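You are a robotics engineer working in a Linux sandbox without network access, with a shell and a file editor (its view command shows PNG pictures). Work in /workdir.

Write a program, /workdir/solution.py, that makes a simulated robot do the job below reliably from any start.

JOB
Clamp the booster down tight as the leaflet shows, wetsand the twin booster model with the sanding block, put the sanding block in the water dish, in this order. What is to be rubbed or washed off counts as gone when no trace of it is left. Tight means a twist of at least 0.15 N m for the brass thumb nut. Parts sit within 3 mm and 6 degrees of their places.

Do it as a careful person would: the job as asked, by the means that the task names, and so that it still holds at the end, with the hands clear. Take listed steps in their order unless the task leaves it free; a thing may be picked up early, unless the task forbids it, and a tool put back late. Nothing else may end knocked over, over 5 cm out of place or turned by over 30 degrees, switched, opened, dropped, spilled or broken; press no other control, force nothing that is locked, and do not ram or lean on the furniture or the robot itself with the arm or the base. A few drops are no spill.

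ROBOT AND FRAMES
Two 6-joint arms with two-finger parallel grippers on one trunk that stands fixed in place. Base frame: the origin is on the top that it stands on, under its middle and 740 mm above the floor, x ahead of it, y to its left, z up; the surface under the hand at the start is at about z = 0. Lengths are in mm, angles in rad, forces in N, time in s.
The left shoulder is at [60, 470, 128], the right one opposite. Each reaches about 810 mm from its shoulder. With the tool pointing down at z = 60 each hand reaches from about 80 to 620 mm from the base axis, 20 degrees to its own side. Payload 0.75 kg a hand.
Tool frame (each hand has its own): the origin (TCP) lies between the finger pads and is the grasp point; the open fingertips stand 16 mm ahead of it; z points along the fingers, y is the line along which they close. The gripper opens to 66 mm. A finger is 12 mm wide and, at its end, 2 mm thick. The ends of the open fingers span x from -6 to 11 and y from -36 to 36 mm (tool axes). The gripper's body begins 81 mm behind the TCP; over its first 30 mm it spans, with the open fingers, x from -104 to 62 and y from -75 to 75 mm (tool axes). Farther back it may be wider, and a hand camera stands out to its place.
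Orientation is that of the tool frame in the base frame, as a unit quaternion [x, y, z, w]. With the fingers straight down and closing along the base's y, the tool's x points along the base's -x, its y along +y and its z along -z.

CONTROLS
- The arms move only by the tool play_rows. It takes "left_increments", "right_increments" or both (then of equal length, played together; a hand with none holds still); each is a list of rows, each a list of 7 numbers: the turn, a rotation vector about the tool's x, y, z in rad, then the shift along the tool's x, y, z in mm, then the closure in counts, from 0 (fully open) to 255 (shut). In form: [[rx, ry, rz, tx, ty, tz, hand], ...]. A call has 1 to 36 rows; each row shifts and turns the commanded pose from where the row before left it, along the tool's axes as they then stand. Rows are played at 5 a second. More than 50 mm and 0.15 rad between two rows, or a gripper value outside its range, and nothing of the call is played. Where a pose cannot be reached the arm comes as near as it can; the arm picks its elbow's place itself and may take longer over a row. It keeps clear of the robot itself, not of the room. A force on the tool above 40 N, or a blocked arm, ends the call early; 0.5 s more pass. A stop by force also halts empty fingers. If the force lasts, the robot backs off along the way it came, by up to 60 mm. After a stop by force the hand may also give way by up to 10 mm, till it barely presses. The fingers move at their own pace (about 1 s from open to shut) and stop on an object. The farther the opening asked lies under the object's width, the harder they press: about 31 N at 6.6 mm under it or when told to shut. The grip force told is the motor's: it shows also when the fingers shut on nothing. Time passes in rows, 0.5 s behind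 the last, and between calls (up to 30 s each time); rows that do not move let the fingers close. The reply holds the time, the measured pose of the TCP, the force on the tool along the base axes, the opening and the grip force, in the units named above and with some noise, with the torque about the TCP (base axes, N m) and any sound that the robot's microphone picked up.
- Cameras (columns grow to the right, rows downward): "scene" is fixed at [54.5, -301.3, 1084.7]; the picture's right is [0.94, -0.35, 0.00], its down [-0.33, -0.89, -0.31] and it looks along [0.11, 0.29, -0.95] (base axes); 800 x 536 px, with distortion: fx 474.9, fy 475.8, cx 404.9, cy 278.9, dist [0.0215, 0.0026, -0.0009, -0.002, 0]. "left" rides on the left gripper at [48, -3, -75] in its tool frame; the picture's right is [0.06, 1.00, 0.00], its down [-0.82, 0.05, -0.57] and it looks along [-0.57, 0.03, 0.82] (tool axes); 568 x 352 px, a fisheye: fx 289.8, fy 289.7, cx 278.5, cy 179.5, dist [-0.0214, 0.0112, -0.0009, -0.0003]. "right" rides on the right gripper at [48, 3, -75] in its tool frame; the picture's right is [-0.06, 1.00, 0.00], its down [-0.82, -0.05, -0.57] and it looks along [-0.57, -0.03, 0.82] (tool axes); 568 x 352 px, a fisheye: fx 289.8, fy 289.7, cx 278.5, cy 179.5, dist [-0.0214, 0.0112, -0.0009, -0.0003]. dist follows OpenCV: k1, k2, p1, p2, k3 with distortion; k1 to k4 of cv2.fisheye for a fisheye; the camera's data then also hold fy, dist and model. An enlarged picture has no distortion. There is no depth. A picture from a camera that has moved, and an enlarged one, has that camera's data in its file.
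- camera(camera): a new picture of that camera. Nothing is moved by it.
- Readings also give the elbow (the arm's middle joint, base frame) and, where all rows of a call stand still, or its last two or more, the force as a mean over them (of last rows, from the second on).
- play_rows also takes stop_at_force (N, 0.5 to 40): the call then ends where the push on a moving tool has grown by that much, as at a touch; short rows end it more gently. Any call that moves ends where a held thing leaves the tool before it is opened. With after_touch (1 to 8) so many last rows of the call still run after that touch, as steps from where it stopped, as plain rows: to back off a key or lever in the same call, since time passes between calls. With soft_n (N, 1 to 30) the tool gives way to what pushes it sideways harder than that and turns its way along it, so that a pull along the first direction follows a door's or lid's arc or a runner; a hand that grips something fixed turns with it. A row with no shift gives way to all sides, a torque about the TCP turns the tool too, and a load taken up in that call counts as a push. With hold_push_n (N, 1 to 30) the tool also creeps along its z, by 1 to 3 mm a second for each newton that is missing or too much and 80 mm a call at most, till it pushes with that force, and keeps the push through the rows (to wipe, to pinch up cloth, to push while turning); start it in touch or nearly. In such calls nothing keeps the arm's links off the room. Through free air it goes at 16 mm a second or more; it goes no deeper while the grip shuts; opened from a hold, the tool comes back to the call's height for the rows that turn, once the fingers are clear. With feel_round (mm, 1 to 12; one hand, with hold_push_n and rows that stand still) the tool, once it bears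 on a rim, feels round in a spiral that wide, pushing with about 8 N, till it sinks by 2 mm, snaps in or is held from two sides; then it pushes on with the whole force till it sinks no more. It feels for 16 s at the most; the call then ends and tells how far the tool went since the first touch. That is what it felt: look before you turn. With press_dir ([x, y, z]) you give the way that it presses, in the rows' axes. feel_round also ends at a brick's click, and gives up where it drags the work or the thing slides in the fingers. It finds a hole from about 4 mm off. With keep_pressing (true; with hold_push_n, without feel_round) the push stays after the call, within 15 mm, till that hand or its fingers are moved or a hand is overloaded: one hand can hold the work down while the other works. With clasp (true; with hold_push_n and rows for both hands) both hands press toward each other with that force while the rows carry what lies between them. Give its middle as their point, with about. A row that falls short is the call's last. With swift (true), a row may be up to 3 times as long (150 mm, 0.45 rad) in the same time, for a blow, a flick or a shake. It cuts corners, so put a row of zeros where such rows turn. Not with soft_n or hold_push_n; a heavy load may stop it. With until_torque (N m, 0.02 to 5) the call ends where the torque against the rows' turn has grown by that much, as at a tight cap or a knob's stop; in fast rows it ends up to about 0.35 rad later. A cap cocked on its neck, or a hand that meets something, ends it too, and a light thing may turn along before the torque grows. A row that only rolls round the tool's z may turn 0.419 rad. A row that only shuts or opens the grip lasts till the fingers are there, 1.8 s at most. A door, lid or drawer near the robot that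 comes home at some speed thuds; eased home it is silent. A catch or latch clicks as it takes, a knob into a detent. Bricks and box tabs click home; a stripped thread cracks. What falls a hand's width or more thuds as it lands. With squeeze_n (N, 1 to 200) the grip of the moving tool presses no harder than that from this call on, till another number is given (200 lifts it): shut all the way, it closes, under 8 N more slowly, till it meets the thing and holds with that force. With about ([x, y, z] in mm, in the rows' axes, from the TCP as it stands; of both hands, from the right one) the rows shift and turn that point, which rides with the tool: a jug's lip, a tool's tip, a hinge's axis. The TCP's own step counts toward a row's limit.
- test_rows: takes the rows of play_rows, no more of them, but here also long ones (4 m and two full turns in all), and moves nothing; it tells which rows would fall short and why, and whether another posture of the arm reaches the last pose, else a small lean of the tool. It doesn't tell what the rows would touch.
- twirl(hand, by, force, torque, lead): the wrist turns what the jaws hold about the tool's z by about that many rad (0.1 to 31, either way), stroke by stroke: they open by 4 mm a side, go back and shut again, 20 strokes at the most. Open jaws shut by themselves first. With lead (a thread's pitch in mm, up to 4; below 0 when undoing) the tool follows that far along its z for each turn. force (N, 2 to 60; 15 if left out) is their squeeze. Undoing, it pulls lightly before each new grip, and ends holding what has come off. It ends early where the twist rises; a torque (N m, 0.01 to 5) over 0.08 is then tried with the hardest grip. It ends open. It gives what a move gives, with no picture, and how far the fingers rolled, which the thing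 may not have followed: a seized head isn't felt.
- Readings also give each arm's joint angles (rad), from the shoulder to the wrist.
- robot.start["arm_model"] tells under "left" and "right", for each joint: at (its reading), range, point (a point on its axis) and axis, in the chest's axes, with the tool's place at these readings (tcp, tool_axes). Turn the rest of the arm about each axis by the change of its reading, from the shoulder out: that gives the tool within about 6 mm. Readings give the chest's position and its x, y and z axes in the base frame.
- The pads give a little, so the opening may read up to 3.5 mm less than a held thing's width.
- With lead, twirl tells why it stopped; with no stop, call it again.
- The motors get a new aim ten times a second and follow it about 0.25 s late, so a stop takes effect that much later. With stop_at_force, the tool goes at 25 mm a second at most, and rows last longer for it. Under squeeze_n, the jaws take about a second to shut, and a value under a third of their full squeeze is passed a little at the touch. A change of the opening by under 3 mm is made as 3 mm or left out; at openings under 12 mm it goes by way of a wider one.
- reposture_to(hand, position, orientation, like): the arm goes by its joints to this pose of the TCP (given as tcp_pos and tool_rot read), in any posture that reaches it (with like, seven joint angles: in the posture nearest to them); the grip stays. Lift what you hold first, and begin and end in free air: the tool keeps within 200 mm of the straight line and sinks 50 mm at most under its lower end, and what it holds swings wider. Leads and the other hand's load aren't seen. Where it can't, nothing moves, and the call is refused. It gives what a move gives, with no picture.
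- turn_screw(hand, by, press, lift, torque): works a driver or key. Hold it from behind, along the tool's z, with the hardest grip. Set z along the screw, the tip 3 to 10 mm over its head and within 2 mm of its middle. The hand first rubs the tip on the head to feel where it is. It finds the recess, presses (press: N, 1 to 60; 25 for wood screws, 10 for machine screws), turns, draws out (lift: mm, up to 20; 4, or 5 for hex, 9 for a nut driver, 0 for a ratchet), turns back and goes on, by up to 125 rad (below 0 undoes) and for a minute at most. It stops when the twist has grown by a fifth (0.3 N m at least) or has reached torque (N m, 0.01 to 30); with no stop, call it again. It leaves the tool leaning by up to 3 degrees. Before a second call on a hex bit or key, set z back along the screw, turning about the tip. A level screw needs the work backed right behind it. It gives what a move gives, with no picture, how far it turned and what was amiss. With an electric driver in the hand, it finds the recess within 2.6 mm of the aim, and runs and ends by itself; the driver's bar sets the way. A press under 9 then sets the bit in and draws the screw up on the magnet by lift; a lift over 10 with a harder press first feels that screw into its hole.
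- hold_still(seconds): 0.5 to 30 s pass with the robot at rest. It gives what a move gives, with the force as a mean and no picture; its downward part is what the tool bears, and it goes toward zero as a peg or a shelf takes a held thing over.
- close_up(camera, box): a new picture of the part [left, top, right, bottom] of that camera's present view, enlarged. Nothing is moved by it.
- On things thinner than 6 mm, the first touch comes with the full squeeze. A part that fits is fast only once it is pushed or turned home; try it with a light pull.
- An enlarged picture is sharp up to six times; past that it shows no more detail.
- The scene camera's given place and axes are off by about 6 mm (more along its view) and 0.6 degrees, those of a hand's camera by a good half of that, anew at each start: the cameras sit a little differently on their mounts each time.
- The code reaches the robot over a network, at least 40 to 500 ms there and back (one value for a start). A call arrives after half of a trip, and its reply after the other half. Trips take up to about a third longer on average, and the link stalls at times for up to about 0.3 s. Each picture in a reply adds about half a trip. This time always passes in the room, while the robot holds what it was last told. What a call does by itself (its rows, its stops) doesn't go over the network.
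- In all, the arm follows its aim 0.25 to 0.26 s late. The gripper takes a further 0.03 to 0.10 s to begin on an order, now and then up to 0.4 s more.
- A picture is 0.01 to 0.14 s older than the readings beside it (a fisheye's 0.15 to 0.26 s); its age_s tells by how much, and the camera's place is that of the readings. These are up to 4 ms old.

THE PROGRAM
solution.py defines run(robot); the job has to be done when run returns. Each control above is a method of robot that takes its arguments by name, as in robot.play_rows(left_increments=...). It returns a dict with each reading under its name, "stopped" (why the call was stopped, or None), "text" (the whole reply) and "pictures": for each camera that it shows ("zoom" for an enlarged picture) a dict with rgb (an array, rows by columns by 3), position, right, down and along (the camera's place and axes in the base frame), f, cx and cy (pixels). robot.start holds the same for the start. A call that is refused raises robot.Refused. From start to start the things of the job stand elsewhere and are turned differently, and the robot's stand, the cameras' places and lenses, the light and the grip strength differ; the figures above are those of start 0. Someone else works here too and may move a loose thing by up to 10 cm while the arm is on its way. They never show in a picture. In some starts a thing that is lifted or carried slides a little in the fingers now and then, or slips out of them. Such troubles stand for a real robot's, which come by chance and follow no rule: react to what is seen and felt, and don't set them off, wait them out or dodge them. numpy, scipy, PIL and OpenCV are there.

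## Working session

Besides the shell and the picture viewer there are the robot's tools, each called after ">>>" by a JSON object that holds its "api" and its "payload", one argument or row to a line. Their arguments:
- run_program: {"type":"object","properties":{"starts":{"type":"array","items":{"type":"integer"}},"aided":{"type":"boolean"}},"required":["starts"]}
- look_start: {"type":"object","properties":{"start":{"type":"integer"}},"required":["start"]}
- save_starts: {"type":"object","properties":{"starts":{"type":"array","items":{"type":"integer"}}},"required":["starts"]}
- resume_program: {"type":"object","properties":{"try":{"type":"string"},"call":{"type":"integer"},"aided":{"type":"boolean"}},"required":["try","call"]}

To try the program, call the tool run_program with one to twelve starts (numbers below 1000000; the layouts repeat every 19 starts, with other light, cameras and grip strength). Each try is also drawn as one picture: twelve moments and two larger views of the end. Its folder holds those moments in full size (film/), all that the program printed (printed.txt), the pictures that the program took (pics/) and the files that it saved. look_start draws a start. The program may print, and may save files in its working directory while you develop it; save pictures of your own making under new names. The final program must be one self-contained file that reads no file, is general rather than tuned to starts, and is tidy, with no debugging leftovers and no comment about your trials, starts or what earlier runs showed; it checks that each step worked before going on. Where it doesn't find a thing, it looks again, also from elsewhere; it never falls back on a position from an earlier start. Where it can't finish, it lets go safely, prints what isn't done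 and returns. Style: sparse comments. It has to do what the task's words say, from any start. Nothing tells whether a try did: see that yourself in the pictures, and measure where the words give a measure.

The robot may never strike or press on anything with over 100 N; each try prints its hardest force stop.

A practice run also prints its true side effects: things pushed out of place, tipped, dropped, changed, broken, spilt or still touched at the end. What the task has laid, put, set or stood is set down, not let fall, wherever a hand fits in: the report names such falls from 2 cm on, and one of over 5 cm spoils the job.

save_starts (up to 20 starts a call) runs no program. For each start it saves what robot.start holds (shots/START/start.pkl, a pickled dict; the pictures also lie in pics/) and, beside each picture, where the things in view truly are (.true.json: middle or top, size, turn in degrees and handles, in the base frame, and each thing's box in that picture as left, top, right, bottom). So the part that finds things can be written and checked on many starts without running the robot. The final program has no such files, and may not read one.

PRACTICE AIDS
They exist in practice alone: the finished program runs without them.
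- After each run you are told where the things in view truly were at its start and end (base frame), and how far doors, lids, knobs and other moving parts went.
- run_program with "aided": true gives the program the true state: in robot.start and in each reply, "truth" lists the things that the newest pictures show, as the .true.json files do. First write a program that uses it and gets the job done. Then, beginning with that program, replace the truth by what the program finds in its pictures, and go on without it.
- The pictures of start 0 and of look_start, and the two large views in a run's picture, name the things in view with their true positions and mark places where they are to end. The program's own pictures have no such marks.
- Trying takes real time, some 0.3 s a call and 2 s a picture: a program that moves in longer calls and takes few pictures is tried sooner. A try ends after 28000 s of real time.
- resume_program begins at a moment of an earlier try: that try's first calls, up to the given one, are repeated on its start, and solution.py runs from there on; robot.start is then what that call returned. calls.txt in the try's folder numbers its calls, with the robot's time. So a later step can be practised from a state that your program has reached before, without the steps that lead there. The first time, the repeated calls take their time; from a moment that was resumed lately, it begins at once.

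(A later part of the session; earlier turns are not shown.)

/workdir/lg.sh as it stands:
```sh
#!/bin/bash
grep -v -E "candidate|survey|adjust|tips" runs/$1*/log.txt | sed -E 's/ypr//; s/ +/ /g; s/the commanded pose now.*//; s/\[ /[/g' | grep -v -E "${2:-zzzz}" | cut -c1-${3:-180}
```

```bash
cd /workdir && cat src/h_cell.py
```

```text
# ---------------------------------------------------------------- moving about and looking

LOST = 110.0


class Cell:
    """Both hands in the world that they know."""

    def __init__(self, robot):
        self.robot, self.world = robot, World()
        self.hands = [Hand(robot, "left"), Hand(robot, "right")]
        self.scene_lens, self.scene_shift = View(robot.start["pictures"]["scene"]), np.zeros(3)
        self.side_view = self.scene_lens.T[2, 2] > -0.82
        self.calibrated = False

    def raised(self, hand, q):
        """The joint readings next to q that keep the hand and its load over all things and off the camera pole."""
        T = hand.chain.forward(q + hand.error)
        points = hand_points(round(hand.gap))
        if hand.load:
            points = np.vstack([points, apply(hand.hold, hand.load.shape.points)])
        points = apply(T, points)
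        lift = max((self.world.ceiling(points) - points[:, 2]).max(), 0)
        pushes = np.arange(0, 150, 5)[:, None] * unit(T[:3, 3] * [1, 1, 0])
        push = next((push for push in pushes if norm((points + push)[:, :2]).min() > 45), pushes[-1])
        if not lift and not push.any():
            return q
        higher = hand.joints(hand.lifted(moved(T, push), lift), 1, 0)
        if higher is None or np.abs(higher - q).max() > 1.0:
            return q + np.array([0, -1, 0, 0, 0, 0]) * lift / norm(T[:2, 3] - hand.chain.shoulder[:2])
        return higher

    def travel(self, hand, goal):
        """Up, across and down to the goal."""
        end = hand.joints(goal)
        if end is None:
            raise Mishap(f"the {hand.side} arm does not reach there")
        way = offset(goal, hand.T)
        if norm(way[:3]) < 30 and np.abs(end - hand.q).max() < 0.4:
            return hand.move(goal)
        hand.move(hand.chain.forward(self.raised(hand, hand.q) + hand.error), 25)
        hand.resync()
        if max(abs(hand.q[0]), abs(end[0])) > 110 * DEG:
            self.swing(hand, hand.joints(self.folded(hand, 65)))
        self.swing(hand, self.raised(hand, end))
        hand.move(goal, 20)

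    def swing(self, hand, top):
        for count in range(1, 120):
            ends = [hand.chain.forward(q) for q in np.linspace(hand.q, top, count + 1)[[0, 1, -2, -1]]]
            steps = np.array([offset(*ends[:2]), offset(*ends[2:])])
            if norm(steps[:, :3]).max() < 28 and norm(steps[:, 3:]).max() < 0.12:
                break
        if not hand.follow([self.raised(hand, q) for q in np.linspace(hand.q, top, count + 1)[1:]]):
            raise Mishap(f"the {hand.side} arm was stopped on its way")

    def folded(self, hand, degrees, reach=220, height=198):
        """The arm folded in, and swung inward by so many degrees."""
        R = rot(-hand.sign * degrees * DEG * EZ)
        return pose(hand.chain.shoulder * [1, 1, 0] + R @ (reach, 0, height), R @ DOWN)

    def park(self, hand, *where):
        if norm(offset(self.folded(hand, *where), hand.T)[:3]) > 30:
            self.travel(hand, self.folded(hand, *where))

    def other(self, hand):
        return self.hands[hand is self.hands[0]]

    def use(self, hand):
        """Gets the other hand out of this one's way."""
        if self.other(hand).T[0, 3] > -50:
            self.park(self.other(hand), 0)
        return hand

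    def scene_close_up(self, low, high):
        view = enlarged(self.robot, "scene", low, high)
        view.T = moved(view.T, self.scene_shift)
        return view

    def clear_the_view(self, degrees):
        """Parks both arms. For a camera at the side, the elbows are lowest with the arms stretched ahead."""
        for hand in self.hands:
            self.park(hand, *((0, 450) if self.side_view else (degrees,)))

    def scene_views(self):
        for degrees in (0,) if self.side_view else (135, 0):
            self.clear_the_view(degrees)
            yield mosaic(self.scene_lens, self.scene_close_up)

    def hand_views(self):
        """Each hand looks out over the top from several sides, and once back toward its shoulder."""
        for where, spin in (((50, 130, 300), 0), ((45, 460, 260), 160), ((10, 130, 300), 0), ((85, 130, 300), 0)):
            for hand in self.hands:
                self.use(hand).open(FULL_OPENING)
                self.travel(hand, self.folded(hand, *where) @ turn(EZ, hand.sign * spin * DEG))
                yield mosaic(hand.lens_at(hand.T), hand.close_up)

    def search(self, kinds, views):
        """Goes through the views till all things of these kinds are found. Faint or far ones count only at the end."""
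        world, unsure = self.world, []
        for view in views:
            world.board = world.board or find_board(view)
            for kind in filter(world.missing, kinds if world.board else []):
                for thing, score in find_all(view, world, kind, world.missing(kind)):
                    if score > 0.6 and thing.doubt < 20:
                        world.things.append(thing)
                    else:
                        unsure.append((score, thing))
            dbg('survey', len(unsure), [(t.kind, t.centre.round().tolist(), round(float(t.T[2, 2]), 2)) for t in world.things])  #dbg
            if not world.missing(*kinds):
                return True
        for _, thing in sorted(unsure, key=lambda item: -item[0]):
            if world.missing(thing.kind) and all(other.beside(thing.centre) > thing.doubt / 2 for other in world.all(thing.kind)):
                world.things.append(thing)
        return not world.missing(*kinds)

    def find_plate(self):
        """Looks at the plate till a view confirms its place."""
        plate = self.world.plate
        hand = self.use(self.hands[int(plate.centre[1] < 0)])
        hand.open(FULL_OPENING)
        for goal in self.viewpoints(hand, plate.centre, 3):
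            self.travel(hand, goal)
            with contextlib.suppress(Mishap):
                if norm(self.observe(hand, plate)[:2]) < 4:
                    return

    def survey(self, afresh, close):
        """Finds what is lost or, afresh, all loose things; if close, then first with the hands' cameras."""
        plate = self.world.plate
        if plate.doubt > 20 or afresh:
            self.find_plate()
        self.world.things = [thing for thing in self.world.things
                             if thing is plate or thing.seat is not None or not (afresh or thing.doubt == LOST)]
        views = [self.scene_views(), self.hand_views()][::-1 if close or self.side_view else 1]
        if self.world.missing() and not self.search(COUNTS, itertools.chain(*views)):
            raise Mishap("not all things are found")

    def held(self, thing):
        return any(hand.load is thing for hand in self.hands)

    def blockers(self, view, thing, skip=()):
        near = [other for other in self.world.things if other not in (thing, *skip) and other.kind != "plate"
                and other.doubt < 6 and norm(other.centre - thing.centre) < 200]
        fingers = [(finger_shape(round(hand.gap)), thing.T @ inv(hand.hold) @ FINGERS, 1.5) for hand in self.hands if hand.load is thing]
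        return view.blockers[:1] + fingers + [(other.shape, other.T, 1.0) for other in near]

    def find(self, view, thing):
        parts = [part for part in self.world.things if thing.kind == "plate" and part.seat is not None and not self.held(part)]
        view.blockers = self.blockers(view, thing, parts)
        loose = thing.seat is None and thing.kind != "plate" and not self.held(thing)
        fit = locate_loaded(view, thing, parts) if parts else locate(view, thing, self.world.board if loose else None)
        if thing.kind == "booster":
            fit.T = by_seams(view, fit.T)
        dbg_fit(view, thing, fit)  #dbg
        return fit

    def observe(self, hand, thing, view=None):
        """Finds the thing with the hand's camera, and tells how far it is from where it was thought to be."""
        view = view or hand.look(thing.outline(thing.doubt))
        fit, before = self.find(view, thing), thing.T
        unmoved = thing.kind == "plate" and norm(offset(fit.T, before)[:2]) < 3
        if fit.score < (0.33 if unmoved else 0.42) or fit.sight < 0.04:
            thing.doubt = LOST
            raise Mishap(f"the {thing.kind} is not where it was seen")
        self.world.put(thing, fit.T, 3.0)
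        ground = self.world.ground(thing.outline(3))
        if thing.kind in GRASPS and np.ptp(ground) == 0 and level(thing)[2, 3] < ground[0] + 8:
            if slope(lying(thing)[:3, :3] @ thing.T[2, :3]) > 5 * DEG:
                flat = laid_flat(view, thing, ground[0])
                again = best_fit(view, thing.shape, [flat], belief((10, 10, 1.5), (0.5, 0.5, 6)), flat)
                thing.T = again.T if again.score > fit.score - 0.15 else fit.T
            if slope(lying(thing)[:3, :3] @ thing.T[2, :3]) < 5 * DEG:
                thing.T = laid_flat(view, thing, np.clip(level(thing)[2, 3], ground[0], ground[0] + 1.5))
        return offset(thing.T, before)

    def check_hold(self, hand, view=None):
        """Finds how the load sits between the fingers."""
        thing = hand.load
        thing.T = hand.T @ hand.hold
        if abs(hand.gap - hand.grasp.width) > 4.5:
            raise Mishap(f"the {thing.kind} is not in the fingers")
        view = view or hand.look(thing.outline(4))
        view.blockers = view.blockers[:1]
        axes, guess = view.tool[:3, :3], view.tool @ hand.hold
        prior = belief((4, 0.6, 4), (4 if thing.kind == "booster" else 0.7, 6, 0.7), axes)
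        starts = [nudged(guess, np.r_[axes @ (x, 0, z), 0, 0, 0]) for x, z in ((0, 0), (3, 0), (-3, 0), (0, 3), (0, -3))]
        fit = best_fit(view, thing.shape, starts, prior, view.tool @ inv(hand.grasp.T))
        if thing.kind == "booster":
            fit.T = by_seams(view, fit.T, ways=[1])
        dbg_fit(view, thing, fit, 'hold', offset(inv(view.tool) @ fit.T, inv(hand.grasp.T)) * [1, 1, 1, 57, 57, 57])  #dbg
        if fit.score < 0.4:
            raise Mishap(f"the {thing.kind} sits askew in the fingers")
        hand.hold, thing.T = inv(view.tool) @ fit.T, fit.T

    def viewpoints(self, hand, point, count):
        """Poses from which the hand's camera sees the point, as unlike each other as can be."""
        found = []
        for bearing, back, height, aside in itertools.product(range(0, 360, 30), range(30, 400, 70), (145, 210), (-20, 20)):
            R = rot(EZ * bearing * DEG)
            T = pose(point * [1, 1, 0] + R @ (-back, 0, height), R @ rot(EZ * aside * DEG) @ DOWN)
            q = hand.joints(T, 20, 0.2)
            if q is not None and self.world.clearance(T, FULL_OPENING) >= 20:
                found.append((back + height, np.r_[T[:3, 3], 70 * q[5]], T))
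        nearest = min(item[0] for item in found)
        found = sorted((item for item in found if item[0] <= nearest + 150), key=lambda item: item[0])
        chosen = found[:1]
        while len(chosen) < count:
            chosen.append(max(found, key=lambda item: min(norm(item[1] - other[1]) for other in chosen)))
        return [item[2] for item in chosen[:1] + sorted(chosen[1:], key=lambda item: item[1][3])]

    def calibrate(self, hand, sightings):
        """Looks at the plate and the fingertips from several sides, and finds the arm's and the camera's errors."""
        plate, tips = self.world.plate, []
        for goal in self.viewpoints(hand, plate.centre, 5):
            self.travel(hand, goal)
            plate.doubt = 14.0 if tips else LOST if self.side_view and not sightings else 34.0
            ends = apply(hand.T @ FINGERS, [(-8, -42, 20), (12, 42, -5)])
            view = hand.look(np.vstack([plate.outline(plate.doubt / 2), ends]))
            fit = self.find(view, plate)
            if fit.score < 0.5 or fit.sight < 0.3:
                continue
            sightings.append((hand, view.q, inv(view.T) @ fit.T, fit.info))
            view.T, view.blockers = MOUNTS[hand.side], []
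            starts = [shift(*spot) for spot in itertools.product((-3, 1, 5, 9), (-6, -3, 0, 3, 6), (-6, 0, 6))]
            tips.append(best_fit(view, finger_shape(round(hand.gap), 30), starts, belief(4, 0.05)).T[:3, 3])
            hand.tips = np.median(tips, axis=0)
            self.adjust(sightings)
        dbg('tips', np.array(tips).round(1).tolist())  #dbg
        if len(tips) < 3:
            raise Mishap(f"the {hand.side} camera does not find the plate")

    def get_bearings(self):
        """Finds the plate, calibrates both arms on it, and by that the scene camera."""
        world, sightings = self.world, []
        world.things, world.board = [], None
        from_afar = self.search(["plate"], self.scene_views())
        if not from_afar and not self.search(["plate"], self.hand_views()):
            raise Mishap("the plate is not found")
        seen = world.plate.centre
        for hand in self.hands[::-1]:
            self.calibrate(self.use(hand), sightings)
        self.scene_shift = (world.plate.centre - seen) * [1, 1, 0] * from_afar
        world.plate.rest, world.board.T = world.plate.T, moved(world.board.T, self.scene_shift)
        self.calibrated = True

    def adjust(self, sightings):
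        """The joint errors, camera turns and plate pose that agree best with all sightings."""
        hands = [hand for hand in self.hands if any(hand is item[0] for item in sightings)]
        plate = self.world.plate
        level = pose((*plate.T[:2, 3], BOARD_TOP), rot(EZ * heading(plate.T)))
        spread = np.r_[15, 15, 1, np.array([0.5, 0.5, 3] + [0.7, 0.5, 0.5, 2, 2, 4, 0.4, 0.4, 0.4] * len(hands)) * DEG]
        noise = np.linalg.inv(belief(0.5, 0.2))
        weights = [np.linalg.cholesky(np.linalg.inv(np.linalg.inv(item[3]) + noise)).T for item in sightings]

        def misses(x):
            for hand, own in zip(hands, (x * spread)[6:].reshape(-1, 9)):
                hand.error = own[:6]
                hand.mount = FINGERS @ pose(R=rot(own[6:])) @ pose(-hand.tips) @ MOUNTS[hand.side]
            plate.T = nudged(level, (x * spread)[:6])
            return np.concatenate([x] + [W @ offset(hand.chain.forward(q + hand.error) @ hand.mount @ seen, plate.T)
                                         for (hand, q, seen, _), W in zip(sightings, weights)])

        left = misses(least_squares(misses, np.zeros(len(spread)), loss="soft_l1", f_scale=2, max_nfev=15).x)
        plate.doubt = 3.0
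        dbg('adjust', hands[-1].error / DEG, 'plate', fmt(plate.T), 'rms', left[len(spread):].std().round(2))  #dbg
```

```bash
cd /workdir && cat src/g_world.py
```

```text
# ---------------------------------------------------------------- what stands where

COUNTS = {"plate": 1, "booster": 1, "dish": 1, "saddle": 3, "block": 1, "nut": 2, "bar": 2}


class Thing:
    """doubt: how far off its place may be, in mm. seat: its pose on the plate. rest: a measured pose."""

    def __init__(self, kind, T, doubt=12.0):
        self.kind, self.shape, self.T, self.doubt = kind, SHAPES[kind], T, doubt
        self.seat, self.rest = None, None
        self.turned, self.twists, self.tight = 0.0, [], False

    @property
    def centre(self):
        return apply(self.T, self.shape.centre)

    @property
    def across(self):
        """Which of its axes lie about level."""
        return np.arange(3) != np.abs(self.T[2, :3]).argmax()

    def outline(self, grow=0.0):
        return apply(self.T, list(itertools.product(*zip(self.shape.lo - grow * self.across, self.shape.hi + grow * self.across))))

    def beside(self, P):
        """How far the points lie outside its footprint, negative inside."""
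        out = (np.abs(apply(inv(self.T), P) - self.shape.centre) - self.shape.hi + self.shape.centre)[..., self.across]
        return norm(np.maximum(out, 0)) + np.minimum(out.max(-1), 0)


ROBOT = Shape().lathe([(55, 0, 0), (55, 30, 0)]).lathe([(28, 0, 0), (28, 900, 0)])
for side in (-1, 1):
    ROBOT.lathe([(105, 0, 0), (105, 14, 0)], shift(60, side * 470)).lathe([(65, 0, 0), (65, 150, 0)], shift(60, side * 470))
ROBOT.done()


class World:
    def __init__(self):
        self.things, self.board = [], None

    def all(self, kind):
        return [thing for thing in self.things if thing.kind == kind]

    @property
    def plate(self):
        return self.all("plate")[0]

    def missing(self, *kinds):
        return sum(COUNTS[kind] - len(self.all(kind)) for kind in kinds or COUNTS)

    def put(self, thing, T, doubt):
        thing.T, thing.doubt = T, doubt
        for other in self.things:
            if thing.kind == "plate" and other.seat is not None:
                other.T, other.doubt = T @ other.seat, doubt

    def ground(self, P):
        height = np.where(self.board.beside(P) < 0, BOARD_TOP, 0.0)
        for plate in self.all("plate"):
            height = np.where(plate.beside(P) < 0, BOARD_TOP + PLATE_TOP, height)
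        for dish in self.all("dish"):
            height = np.where(norm((P - dish.centre)[..., :2]) < 45, dish.T[2, 3] + DISH_FLOOR, height)
        return height

    def before_leaflet(self, P):
        """Distance from the leaflet, which leans away behind the board."""
        return (self.board.outline()[:, 0].max() + 8 + 0.7 * P[:, 2] - P[:, 0]) * 0.82

    def clearance(self, T, gap, skip=()):
        """The least distance between a hand at T and everything else, up to 20 mm."""
        points, fingers = apply(T, hand_points(round(gap))), finger_shape(round(gap))
        least = min(20.0, ROBOT.distance(points).min(), self.before_leaflet(points).min(), 630 - np.abs(points[:, 1]).max())
        for thing in self.things:
            near = points[thing.beside(points) < 20]
            if len(near) and thing not in skip:
                corners = apply(inv(T) @ thing.T, thing.shape.points)
                least = min(least, thing.shape.distance(apply(inv(thing.T), near)).min(), BODY.distance(corners).min(),
                            fingers.distance(apply(inv(FINGERS), corners)).min())
        return least

    def ceiling(self, P):
        """The height from which points may travel freely."""
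        if self.missing():
            return np.full(len(P), 125.0)
        over_plate = np.clip(150 - 0.7 * self.plate.beside(P), 68, 120)
        return np.maximum(over_plate, P[:, 2] + (15 - self.before_leaflet(P)) / 0.57)

    def room_for(self, thing, T):
        """Whether the thing would stand level and free at T."""
        sides = (np.linspace(a, b, int((b - a) / 14) + 2) for a, b in zip(thing.shape.lo, thing.shape.hi))
        P = apply(T, np.stack(np.meshgrid(*sides), -1).reshape(-1, 3))
        edge = self.board.beside(P)
        if edge.max() > -8 and edge.min() < 12 or min(ROBOT.distance(P).min(), self.before_leaflet(P).min()) < 15:
            return False
        return all(other.beside(P).min() > 12 + min(other.doubt, 15) for other in self.things if other is not thing)


# ---------------------------------------------------------------- grasps

class Grasp:
    """A tool pose in a thing's frame, with the fingertips at `tips`, leaning by pitch between the pads."""

    def __init__(self, tips, across, width, pitch=0.0, cost=0.0, down=-EZ, play=8.0):
        self.width, self.opening, self.pitch = width, width + 2 * play, pitch
        self.cost, self.upright = cost + abs(pitch) / 12, down[2] < 0
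        level = pose(tips, np.column_stack([np.cross(across, down), across, down]))
        self.T = level @ shift(z=-5) @ turn(EY, pitch * DEG) @ shift(z=-11) @ inv(FINGERS)


def grasps_for(kind):
    """Grasps from above for each way in which the thing can lie."""
    signs, holds = (1, -1), []

    def add(tips, across, width, **options):
        holds.extend(Grasp(tips, s * across, width, pitch, **options) for s in signs for pitch in (0, 10, -10, 20, -20, 32, -32))

    if kind in ("saddle", "bar"):
        tips, middle, height = (5.0, 10.5, 21) if kind == "saddle" else (14.5, 17, 10)
        for y, z, cost in [(0, tips, 0), (14, min(tips, 9), 3), (-14, min(tips, 9), 3), (28, 5, 5), (-28, 5, 5)]:
            add((0, y, z), EX, 14, cost=cost)
        add((0, 0, 17), EX, 14, down=EZ)
        for s in signs:
            add((3 * s, 0, middle), EZ, height, down=s * EX)
    elif kind == "nut":
        for way in (rot(EZ * a * DEG) @ EY for a in range(0, 180, 30)):
            add((0, 0, 5), way, 26)
            add((0, 0, 13), way, 26, down=EZ)
        for s in signs:
            add((7 * s, 0, 8), EZ, 16, down=s * EX)
    elif kind == "booster":
        for x, y in itertools.product((-19, 19, -35, 35), (-TUBE_Y, TUBE_Y)):
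            add((x, y, 6), EY, 30, cost=abs(x) / 15, play=4.5)
    else:
        add((0, 0, 9), EY, 28)
        add((0, 0, 17), EX, 44, down=EZ)
        for s in signs:
            add((0, 6 * s, 12), EX, 44, down=s * EY)
            add((-8 * s, 0, 12), EZ, 24, down=s * EX)
    return holds


GRASPS = {kind: grasps_for(kind) for kind in ("saddle", "bar", "nut", "booster", "block")}



# ---------------------------------------------------------------- finding things

TINTS = {"saddle": ((-0.5, -0.5), 0.3), "bar": ((0.35, 0.33), 0.33), "nut": ((0.37, 0.82), 0.25), "block": ((0.28, 0.7), 0.25)}


def rests_of(kind):
    """The ways in which a thing can lie, upright first, with its middle above the origin."""
    shape = SHAPES[kind]
    rolls = [(EY, roll) for roll in ((0, 90, -90, 180) if kind in TINTS else (0,))]
    rolls += {"block": [(EX, 90), (EX, -90)], "nut": [(EY, 37), (EY, -37)]}.get(kind, [])
    poses = [turn(axis, roll * DEG) @ pose(-shape.centre) for axis, roll in rolls]
    return [moved(T, -apply(T, shape.points)[:, 2].min() * EZ) for T in poses]


RESTS = {kind: rests_of(kind) for kind in SHAPES}
BLOCK_SKIN = np.array([p for p in itertools.product((-22, -18, -9, 0, 9, 18, 22), (-13.6, -10, -3, 3, 10, 13.6), (0, 2, 9, 15, 21, 23.9))
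                       if (abs(p[0]) > 20) + (abs(p[1]) > 12) + (abs(p[2] - 12) > 11) == 1])


def level(thing):
    """The level frame under a thing, from which RESTS give its poses."""
    axis = thing.T[:3, 1] if abs(thing.T[2, 1]) < 0.7 else np.cross(EZ, thing.T[:3, 0])
    lowest = apply(thing.T, thing.shape.points)[:, 2].min()
    return pose((*thing.centre[:2], lowest), rot(EZ * np.arctan2(-axis[0], axis[1])))


def lying(thing):
    """The level pose that is most like the thing's own."""
    return min((level(thing) @ rest for rest in RESTS[thing.kind]), key=lambda T: norm(T[2, :3] - thing.T[2, :3]))


def leanings(thing, board):
    """Poses of a thing that lies across the board's edge."""
    edge = board.beside(thing.outline())
    if edge.min() > 8 or edge.max() < -8 or thing.kind == "plate":
        return []
    out = unit(np.array([board.beside(thing.centre + e) - board.beside(thing.centre - e) for e in np.eye(3)]))
    most = min(np.arctan(2 * BOARD_TOP / np.ptp(thing.outline() @ out)), 22 * DEG)
    return [pose(thing.centre, rot(np.cross(EZ, out) * most * k) @ lying(thing)[:3, :3]) @ pose(-thing.shape.centre) for k in (0.55, 1)]


def paper_miss(view, T):
    """How badly the block's yellow body and black paper match the picture at T."""
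    P = BLOCK_SKIN[~SHAPES["block"].hides(BLOCK_SKIN, apply(inv(T), view.T[:3, 3]))]
    yellow, paper = tones(sample(view.smooth, view.pixels(apply(T, P))[None]))[0, :, 2] > 0.42, P[:, 2] < 4
    return (~yellow & ~paper).sum() / ((~paper).sum() + 30) + (yellow & paper).sum() / (paper.sum() + 6)


def tube_tops(booster, xs, angles):
    """Points on top of the two tubes, by tube, angle and x."""
    x, angle = np.meshgrid(xs, angles)
    return apply(booster, [np.stack([x, y + TUBE_R * np.sin(angle), TUBE_R * (1 + np.cos(angle))], -1) for y in (TUBE_Y, -TUBE_Y)])


def unrolled(view, tops):
    """The log brightness at such points, and which of them are in sight."""
    uv, grey = view.pixels(tops), view.rgb.mean(2).astype(np.float32)
    seen = view.inside(uv) & ~view.hidden(tops.reshape(-1, 3)).reshape(tops.shape[:-1])
    return np.log([sample(grey, strip) + 10 for strip in uv]), seen


def by_seams(view, booster, ways=(1, -1)):
    """The booster's pose slid along its axis, and turned end for end if need be, till its seams match the picture."""
    xs, slides = np.arange(-104, 104, 0.2), np.arange(-18, 18, 0.2)
    tops = tube_tops(booster, xs, np.linspace(-0.6, 0.6, 15))
    strips, seen = unrolled(view, tops)
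    lines = np.median(ndimage.gaussian_filter1d(strips, 2, order=2) * seen, axis=1)
    power = ndimage.gaussian_filter1d(lines ** 2, 5) + 3e-8
    clarity = np.log(power / ndimage.median_filter(power, (1, 120))).clip(0, 4) - 1
    clarity = (clarity * seen.mean(1) * (unit(view.T[:3, 3] - tops[:, 7]) @ booster[:3, 2]).clip(0)).sum(0)
    clarity = ndimage.gaussian_filter1d(clarity, 4)
    scores = np.array([np.interp(slides[:, None] + way * SEAMS, xs, clarity).sum(1) - (slides / 14) ** 2 + way / 2 for way in ways])
    i, k = np.unravel_index(scores.argmax(), scores.shape)
    dbg('seams', ways[i], slides[k].round(1), scores.max().round(1), 'next', np.where((np.abs(slides - slides[k]) < 4) & (np.arange(len(ways)) == i)[:, None], -9, scores).max().round(1))  #dbg
    return booster @ shift(slides[k]) @ turn(EZ, np.arccos(ways[i])) if scores.max() > 2 else booster


def locate(view, thing, board=None):
    """The best fit of the thing near where it is thought to be. Given the board, also in other ways of lying."""
    doubt = thing.doubt + 2
    prior = belief((10, 10, min(doubt, 6)), (5, 5, 6)) if thing.rest is None else belief((10, 10, 1.5), (0.25, 0.25, 6))

    def match(T):
        round_about = thing.kind in ("nut", "dish") and abs(T[2, 2]) > 0.9
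        degrees = 0 if round_about else 90 if thing.kind in ("nut", "block") and T is not thing.T else min(doubt / 2, 9)
        starts = sweep(view, thing.shape, turned(T, degrees, 4 if thing.kind in TINTS else 2), doubt)
        return best_fit(view, thing.shape, starts, prior, thing.rest) if starts else Fit(T)

    def merit(fit):
        return fit.score - (0.6 * paper_miss(view, fit.T) if thing.kind == "block" else 0)

    best = match(thing.T)
    if board and merit(best) < 0.78:
        others = [level(thing) @ rest for rest in RESTS[thing.kind]]
        fits = [match(T) for T in others if T[2, :3] @ thing.T[2, :3] < 0.9] + [match(T) for T in leanings(thing, board)]
        best = max([best] + fits, key=lambda fit: merit(fit) + 0.08 * (fit.T[2, 2] > 0.9) + 0.04 * (fit is best))
    return best


def locate_loaded(view, plate, parts):
    """The saddles and bars on the plate tell its place along its length, its own edges tell the rest."""
    def with_edges_of(kinds):
        shape = Shape().add(plate.shape, np.eye(4))
        for part in parts:
            shape.add(part.shape, part.seat, part.kind in kinds)
        return shape.done(GREY)

    whole = copy.copy(plate)
    whole.shape = with_edges_of(["saddle", "bar"])
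    rough = locate(view, whole)
    fine = best_fit(view, with_edges_of([]), [rough.T], belief((2, 2, 1.5), (0.25, 0.25, 2)))
    return max(rough, fine, key=lambda fit: fit.score)


def grounded(view, thing, T, height):
    """T slid along the line of sight till the thing's lowest point is at that height."""
    ray = T[:3, 3] - view.T[:3, 3]
    return moved(T, ray * (height - apply(T, thing.shape.points)[:, 2].min()) / ray[2])


def laid_flat(view, thing, height):
    return grounded(view, thing, pose(thing.centre, lying(thing)[:3, :3]) @ pose(-thing.shape.centre), height)


def tint_map(view, kind, grey):
    if kind not in TINTS:
        return np.zeros(view.rgb.shape[:2], np.float32)
    tint, spread = TINTS[kind]
    like = np.exp(-0.5 * (norm(tones(view.smooth)[..., 1:] - grey - tint) / spread) ** 2)
    return cv2.GaussianBlur(like.astype(np.float32), (0, 0), 6 * view.f[0] / view.T[2, 3])


def find_board(view):
    starts = [T for z in (0, -12, 12) for T in turned(shift(z=z) @ turn(EZ, np.pi / 2), 10, 1)]
    board = Thing("board", scan(view, SHAPES["board"], starts, 6.0, tint_map(view, "board", 0), 1)[0], 8.0)
    fit = best_fit(view, board.shape, [board.T], belief(10, (1, 1, 3)))
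    dbg('board', fmt(fit.T), round(fit.score, 2))  #dbg
    board.T = pose(grounded(view, board, pose(fit.T[:3, 3]), 0)[:3, 3], rot(EZ * heading(fit.T)))
    return board if fit.score > 0.28 else None


def find_all(view, world, kind, count):
    """Up to so many things of the kind that the world does not hold yet, each with the score of its fit."""
    grid = np.stack(np.meshgrid(np.linspace(-380, 380, 40), np.linspace(-140, 140, 15), BOARD_TOP), -1).reshape(1, -1, 3)
    uv = view.pixels(apply(world.board.T, grid))
    grey = np.median(np.vstack([tones(sample(view.smooth, uv))[view.inside(uv)], np.zeros(3)]), axis=0)[1:]
    tint = tint_map(view, kind, grey)
    degrees, step = {"plate": (2, 4.0), "booster": (2.5, 4.0), "nut": (360, 2.0), "dish": (360, 3.0)}.get(kind, (4, 1.7))
    starts = [shift(z=6) @ turn(EZ, a * DEG) for a in np.arange(0, 360 if kind == "booster" else 180, degrees)]
    others = [other for other in world.things if not (other.kind in ("plate", "dish") and kind in TINTS)]

    def free(P):
        return np.min([world.before_leaflet(P), ROBOT.distance(P)] + [other.beside(P) - 3 for other in others], axis=0) > 2

    pixels = np.stack(np.mgrid[:tint.shape[0]:6, :tint.shape[1]:6][::-1], -1)
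    bonus = (0.1 if kind == "bar" else 0.4) * tint[::6, ::6] + free(view.under(pixels.reshape(-1, 2), 15.0)).reshape(pixels.shape[:2])
    found = []
    for T in scan(view, SHAPES[kind], starts, step, bonus, count + (4 if kind in TINTS else 2)):
        thing = Thing(kind, T, 6.0)
        thing.T[2, 3] = world.ground(thing.outline()).mean()
        fit = locate(view, thing, world.board)
        thing.T = grounded(view, thing, fit.T, max(world.ground(thing.outline(-3)).mean() - 1, 0))
        thing.doubt = 11 / unit(view.T[:3, 3] - thing.centre)[2]
        colour = sample(tint, view.pixels(np.vstack([thing.centre, thing.outline(-4)]))[None]).mean() if kind in TINTS else 0.5
        dbg('  candidate', kind, fmt(fit.T), round(fit.score, 2), round(fit.worst, 2), round(fit.sight, 2), round(float(colour), 2))  #dbg
        ray = unit(thing.centre - view.T[:3, 3])
        known = any(norm(np.cross(other.centre - thing.centre, ray)) < 15 for other in world.all(kind))
        if fit.score > 0.5 and fit.worst > 0.3 and fit.sight > 0.3 and colour > 0.15 and free(thing.centre[None]) and not known:
            found.append((fit.score + fit.worst + 0.3 * colour, fit.score, thing))
    things = []
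    for _, score, thing in sorted(found, key=lambda item: -item[0]):
        if all(other.beside(thing.centre) > 3 for other, _ in things):
            things.append((thing, score))
    return things[:count]
```

```bash
cd /workdir && ./lg.sh 045_start307 "fit |settle|rub" 200 | awk -F'[][]' '$2>=425 && $2<=480' | head -80
```

```text
[425] nut 34.5 at [217.9 -131.6 103. ] f [1.9, 2.3, 0.2] twist 0.03 24.8
[425] twist 0.038
[426] nut 35.5 at [218.7 -131.3 102.9] f [0.1, 1.6, 4.4] twist 0.02 24.8
[426] twist 0.014
[427] nut 36.5 at [219.2 -131.7 102.6] f [2.0, 2.0, 2.1] twist 0.02 24.8
[427] twist 0.023
[428] nut 37.5 at [219.2 -132.3 102.4] f [0.5, 0.0, 1.5] twist 0.07 24.8
[428] twist 0.039
[429] nut 38.3 at [218.9 -132.6 102.3] f [-0.4, -2.5, -0.3] twist 0.07 24.8
[429] twist 0.055
[435] regrip [0.2 0.7 21. ] over seat [0.5 -0.1 2.8] [-0.4, -1.1, 5.1]
[436] nut 39.3 at [219.4 -132.3 102. ] f [-0.1, -1.1, 4.2] twist 0.19 24.8
[436] twist 0.11
[437] nut 39.6 at [219.1 -132.4 102. ] f [-0.4, -1.7, 3.1] twist 0.18 24.8
[437] twist 0.135
[438] nut 39.9 at [218.9 -132.3 101.9] f [-0.3, -1.9, 2.6] twist 0.22 24.8
[438] twist 0.184
[439] nut 40.2 at [218.8 -132.4 101.7] f [0.0, -2.4, 2.4] twist 0.23 24.8
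[439] twist 0.197
[440] opened [0. -0. -0.2]
[440] resynced [0. -0. -0.2]
[441] rose [0.2 0.6 0.6]
[442] rose [-0.4 -0.1 -0.4]
[444] CHECKPOINT fitting a nut t 767.7 cpu 74
[444] direct nut right 0 0.0
[454] r {'stop_at_force': 12} at [471.5 -476. 33.4] f [0.3, 0.1, 2.4] gap 41.8 
[456] shut 25.2 24.4 [-0.2 0.5 0.9]
[458] r {} at [470. -474.8 81.2] f [-1.2, -0.3, -0.2] gap 0.0 stopped in row 4 (right hand): the held thing left the tool; the commanded pose is now the measured one
[458] MISHAP fitting a nut Mishap('the right arm was stopped on its way') 
[478] direct nut right 0 0.0
```

```bash
cd /workdir && ./lg.sh 045_start306 "fit |settle|rub" 170 | grep -n -B32 -A28 "MISHAP.*not between" | head -90
```

```text
163-[639] l {'until_torque': 0.3, 'hold_push_n': 2} at [266.9 93.1 106.5] f [1.4, -1.3, 6.4] gap 24.8 
164-[639] nut 4.8 at [266.9 93.1 106.5] f [1.4, -1.3, 6.4] twist 0.04 24.8
165-[647] regrip [0.1 0.4 20.8] over seat [-0.1 -0.2 6.4] [0.1, -0.2, 4.9]
166-[648] nut 9.6 at [267. 93. 106.3] f [0.1, 0.2, 1.0] twist 0.06 24.8
167-[654] regrip [0.7 0.9 21.3] over seat [-0. 0.1 6. ] [0.4, 0.7, 4.7]
168-[655] nut 14.3 at [266.5 93.1 106.1] f [1.0, -1.2, 4.7] twist 0.06 24.8
169-[663] regrip [-0. 0.6 21.4] over seat [-0.2 -0. 5.5] [0.6, 0.5, 4.6]
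170-[664] nut 19.1 at [266.7 93.4 105.4] f [-0.3, -0.4, 2.2] twist 0.01 24.8
171-[671] regrip [0.4 0.7 21.6] over seat [-0.4 0.2 4.7] [0.7, 0.9, 4.1]
172-[672] nut 23.9 at [267.2 93. 105.3] f [1.4, -1.0, 1.9] twist 0.05 24.8
173-[678] regrip [-0.1 0.4 20.7] over seat [-0.2 0. 3.8] [-0.2, -0.2, 3.5]
174-[679] nut 28.7 at [266.9 92.9 103.4] f [-0.4, 2.9, 0.5] twist -0.01 24.8
175-[679] twist 0.02
176-[685] regrip [-0.2 0.6 21.6] over seat [-0.1 0.3 2.9] [1.2, 0.7, 8.3]
177-[686] nut 33.4 at [267.2 93.1 103.1] f [0.2, 2.9, -0.9] twist 0.05 24.8
178-[686] twist 0.021
179-[693] regrip [0. 0.6 21.1] over seat [-0.6 0.2 2.3] [0.0, 0.5, 5.9]
180-[694] nut 34.4 at [264.2 92.8 103. ] f [-0.1, 2.5, 7.4] twist 0.04 24.8
181-[694] twist 0.02
182-[695] nut 35.4 at [264.4 94.2 102.5] f [0.5, 1.8, 6.4] twist 0.04 24.8
183-[695] twist 0.039
184-[696] nut 36.4 at [266. 94.9 102.4] f [-0.5, 1.7, 2.4] twist 0.02 24.8
185-[696] twist 0.03
186-[697] nut 37.4 at [266.9 93.8 102. ] f [1.0, 0.8, 2.9] twist 0.11 24.8
187-[697] twist 0.054
188-[698] nut 38.2 at [266.8 93.2 102. ] f [1.6, -0.2, 2.1] twist 0.11 24.8
189-[698] twist 0.077
190-[706] regrip [-0.2 0.6 22.2] over seat [-0.4 0.3 1.6] [0.2, -0.2, 6.3]
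191-[707] nut 39.2 at [259.5 90.9 102.8] f [-4.0, 3.0, 5.1] twist 0.14 23.6
192-[707] twist 0.116
193-[708] nut 39.5 at [255.1 92.6 102.3] f [-6.0, 5.5, 12.1] twist 0.13 18.2
194-[708] twist 0.112
195:[708] MISHAP fitting a nut Mishap('the nut is not between the fingers') 
196-[738] l {'stop_at_force': 12} at [264.6 93. 105.9] f [0.7, -1.3, 2.2] gap 42.0 
197-[740] shut 25.6 20.5 [-0.1 0.5 0.1]
198-[747] regrip [0.4 0.7 22. ] over seat [-0.2 0.4 2. ] [0.8, -0.6, 6.2]
199-[748] nut 39.8 at [266.9 92.9 102.9] f [-1.9, 3.3, 2.9] twist 0.26 24.8
200-[748] twist 0.161
201-[749] nut 40.1 at [266.4 92.7 102.6] f [-1.5, 3.2, 1.4] twist 0.24 24.8
202-[749] twist 0.197
203-[750] opened [-0. 0.1 -0.1]
204-[750] resynced [-0. 0.1 -0.1]
205-[751] rose [-0.1 -0. -1.7]
206-[752] rose [0.1 -0. -2.2]
207-[754] CHECKPOINT fitting a nut t 1602.1 cpu 248
208-[760] seams 1 1.8 11.2 next 4.9
209-[762] photo left 0.8764417791119489
210-[762] direct block right -10 1.6666666666666667
211-[776] r {'stop_at_force': 12} at [125.5 -189. 33. ] f [-0.2, 0.4, 2.7] gap 44.0 
212-[778] shut 26.2 20.1 [-0.8 -0.5 -0.1]
213-[835] CHECKPOINT zone t 1837.4 cpu 257
214-[897] CHECKPOINT zone t 2048.2 cpu 259
215-[953] CHECKPOINT zone t 2227.6 cpu 261
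216-[1015] CHECKPOINT zone t 2441.4 cpu 263
217-[1023] r {'hold_push_n': 2} at [198.4 -304.2 40.3] f [0.0, -0.1, 3.0] gap 26.0 
218-[1023] in dish, above by -0.2560944048836653
219-[1024] opened [-1.7 -0.3 -1.4]
220-[1025] resynced [-1.9 0.1 -1.4]
221-[1026] rose [-0.2 0.3 2.1]
222-[1027] rose [-0.6 0.3 0.3]
223-[1034] seams 1 0.2 20.9 next 8.1
```

```bash
cd /workdir && ls runs/045_start306 | head -40; cat runs/045_start306/printed.txt | head -30; cat t46.py; python t46.py 045
```

```text
calls.txt
ck_1015.pkl
ck_1036.pkl
ck_154.pkl
ck_187.pkl
ck_249.pkl
ck_285.pkl
ck_322.pkl
ck_354.pkl
ck_433.pkl
ck_576.pkl
ck_754.pkl
ck_835.pkl
ck_897.pkl
ck_953.pkl
film
film.png
fits.pkl
log.txt
pics
printed.txt
snap_1036.pkl
snap_762.pkl
solution.py
fitting a nut: the nut is not between the fingers
import re,glob,sys
import numpy as np
for f in sorted(glob.glob(f'runs/{sys.argv[1]}*/log.txt')):
    L=open(f).read().split('\n')
    inn=False;row=''
    for l in L:
        if re.search(r'(direct|via) nut',l): inn=True
        if 'photo' in l or 'direct block' in l: inn=False
        if not inn: continue
        m=re.search(r"\] ([lr]) (\{.*?\}) at \[(.*?)\] f \[(.*?)\]",l)
        if m and 'hold_push' in m[2] and 'until' not in m[2]:
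            F=np.array(eval(m[4])); row+=' %s%s%.0f'%(m[1],'FEEL' if 'feel' in m[2] else 'p',np.hypot(*F[:2]))
        m=re.search(r"pressed \[(.*?)\]",l)
        if m: row+='(%s)'%','.join(m[1].split()[:3])
        m=re.search(r"\] nut (\S+) at \[(.*?)\] f \[(.*?)\] twist (\S+) (\S+)",l)
        if m:
            F=np.array(eval(m[3])); P=np.array(m[2].split(),float)
            if '|' not in row: P0=P; row+=' |'; last=-9
            if float(m[1])-last>2.5: row+=' %.0f:%.0fN/%.0fmm'%(float(m[1]),np.hypot(*F[:2]),np.hypot(*(P-P0)[:2])); last=float(m[1])
            end=m[1]
        if 'MISHAP' in l or 'CHECKPOINT' in l:
            if row: print(f[5:17],row,'END',end if '|' in row else '',l.split('Mishap')[-1][:40] if 'MISHAP' in l else '')
            row=''
045_start306  lp5 rp3(0.4,-0.4,5.9) | 5:2N/0mm 10:1N/1mm 14:0N/0mm 19:0N/0mm 24:0N/0mm 29:3N/1mm 34:1N/0mm 36:1N/0mm 39:1N/0mm END 40.2 
045_start306  rp1 lp4(0.1,1.1,6.3) | 5:2N/0mm 10:0N/0mm 14:2N/0mm 19:0N/0mm 24:2N/0mm 29:3N/0mm 33:3N/0mm 36:2N/2mm 39:5N/8mm END 39.5 ('the nut is not between the fingers') 
045_start306  | 40:4N/0mm END 40.1 
045_start307  rp2(0.1,0.1,8.6) | 5:0N/0mm 10:0N/1mm 14:2N/1mm 19:3N/1mm 24:2N/1mm 29:2N/0mm 34:1N/1mm 36:3N/1mm 39:1N/2mm END 40.2 
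045_start307  rp6(-0.7,0.2,9.3) | 5:2N/0mm 10:3N/1mm 14:3N/1mm 19:1N/1mm 24:0N/0mm 29:5N/1mm 34:2N/1mm 36:4N/0mm END 38.9 
045_start308  rp1(-1.2,1.5,9.6) | 5:1N/0mm 10:2N/1mm 14:1N/1mm 19:2N/1mm 24:1N/1mm 29:3N/2mm 34:2N/1mm 36:1N/1mm 39:5N/1mm END 39.8 
045_start308  rp2(0.9,-0.2,8.) | 5:11N/0mm 10:4N/1mm 14:7N/0mm 19:8N/0mm 24:0N/0mm 29:6N/1mm 34:12N/2mm 36:5N/1mm 39:3N/0mm END 39.2 
045_start314  rp2(-2.4,1.6,6.7) | 5:3N/0mm 10:2N/2mm 14:3N/2mm 19:2N/1mm 24:3N/1mm 29:1N/1mm 34:2N/1mm 37:1N/2mm 39:1N/3mm END 40.6 ('the nut is not between the fingers') 
045_start314  | 41:1N/0mm END 41.4 ('the nut is not between the fingers') 
045_start314  | 42:2N/0mm END 42.0 
045_start314  rp1(-0.7,0.5,8.5) | 5:10N/0mm 10:4N/1mm 14:1N/2mm 19:11N/1mm 24:2N/1mm 29:7N/2mm 34:6N/1mm 36:1N/1mm 39:2N/3mm END 39.8 ('the nut is not between the fingers') 
045_start314  | 40:9N/0mm END 40.4 
045_start317  rp0(0.3,-0.2,6.2) | 5:1N/0mm 10:5N/1mm 14:1N/1mm 19:1N/1mm 24:1N/0mm 29:2N/0mm 34:1N/0mm 36:3N/1mm 39:1N/1mm END 39.9 
045_start317  rp1 lp2(-0.5,0.3,7.2) | 5:1N/0mm 10:4N/1mm 14:3N/0mm 19:1N/1mm 24:7N/0mm 29:2N/1mm 34:1N/0mm 36:2N/0mm 39:2N/1mm END 39.1 
045_start318  rp1(-1.2,0.9,8.8) | 5:3N/0mm 10:2N/1mm 14:3N/1mm 19:5N/1mm 24:0N/3mm 29:0N/1mm 34:1N/0mm 37:2N/2mm 39:1N/2mm END 40.2 
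045_start318  rp6(0.4,-0.4,9.5) | 5:10N/0mm 10:9N/2mm 14:2N/2mm 19:2N/3mm 24:1N/2mm 29:7N/2mm 34:9N/1mm 36:6N/1mm END 39.0 
045_start323  rp0(-0.1,-0.1,8.9) | 5:1N/0mm 10:2N/2mm 14:1N/1mm 19:3N/0mm 24:0N/1mm 29:4N/1mm 34:3N/1mm 36:1N/1mm 39:2N/2mm END 39.9 
045_start323  rp2(0.6,-0.9,7.1) | 5:2N/0mm 10:3N/0mm 14:0N/0mm 19:2N/0mm 24:7N/0mm 29:1N/1mm 34:1N/0mm 36:3N/0mm END 39.0 
045_start328  rp2(-0.1,-0.5,14.6) rp2(-0.4,-1.6,7.6) | 5:0N/0mm 10:1N/0mm 14:1N/0mm 19:0N/0mm 24:1N/0mm 29:0N/0mm 34:2N/0mm 36:2N/2mm 39:2N/4mm END 40.2 
045_start328  rp6(-0.7,0.2,6.) | 5:2N/0mm 10:6N/0mm 14:6N/0mm 19:8N/1mm 24:1N/1mm 29:2N/1mm 34:12N/1mm 36:17N/2mm 39:6N/4mm END 39.2 
045_start329  rp3(-1.,0.2,7.2) | 5:1N/0mm 10:2N/0mm 14:0N/0mm 19:1N/0mm 24:1N/0mm 29:4N/0mm 34:3N/0mm 36:2N/1mm 39:2N/2mm END 39.9 
045_start329  rp0(0.6,-0.3,5.6) | 5:4N/0mm 10:1N/1mm 14:2N/1mm 19:0N/0mm 24:0N/2mm 29:2N/1mm 34:2N/2mm 36:1N/1mm 39:1N/1mm END 39.2 
045_start332  rp3(1.,0.1,11.9) | 5:1N/0mm 10:3N/0mm 14:3N/0mm 19:3N/0mm 24:3N/0mm 29:1N/0mm 34:5N/0mm 36:4N/1mm 39:1N/1mm END 39.9 
045_start332  rp2(-0.3,0.2,9.1) | 5:2N/0mm 10:1N/1mm 14:4N/0mm 19:3N/0mm 24:2N/1mm 29:0N/0mm 34:2N/1mm 36:5N/1mm 39:0N/2mm END 39.5 
045_start339  rp1(1.1,-0.7,6.2) | 5:3N/0mm 10:2N/0mm 14:7N/1mm 19:3N/1mm 24:3N/0mm 29:0N/0mm 34:1N/1mm 36:2N/1mm 39:4N/1mm END 39.5 
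045_start339  rp3(-0.7,-0.7,6.4) | 5:1N/0mm 10:3N/1mm 14:1N/0mm 19:1N/1mm 24:2N/1mm 29:2N/0mm 34:2N/1mm 36:2N/1mm 39:4N/1mm END 39.5 
045_start340  rp0(1.2,-0.5,12.7) rp4(1.2,-0.5,12.6) rFEEL1(0.2,-1.4,5.3) | 5:2N/0mm 10:3N/0mm 14:4N/0mm 19:3N/1mm 24:3N/0mm 29:1N/0mm 34:1N/1mm 36:6N/2mm 39:4N/2mm END 39.8 
045_start340  rp3 lp3(-1.1,-0.1,9.3) | 5:0N/0mm 10:5N/1mm 14:1N/1mm 19:0N/1mm 24:4N/1mm 29:8N/2mm 34:4N/1mm 36:7N/1mm END 38.9 
```

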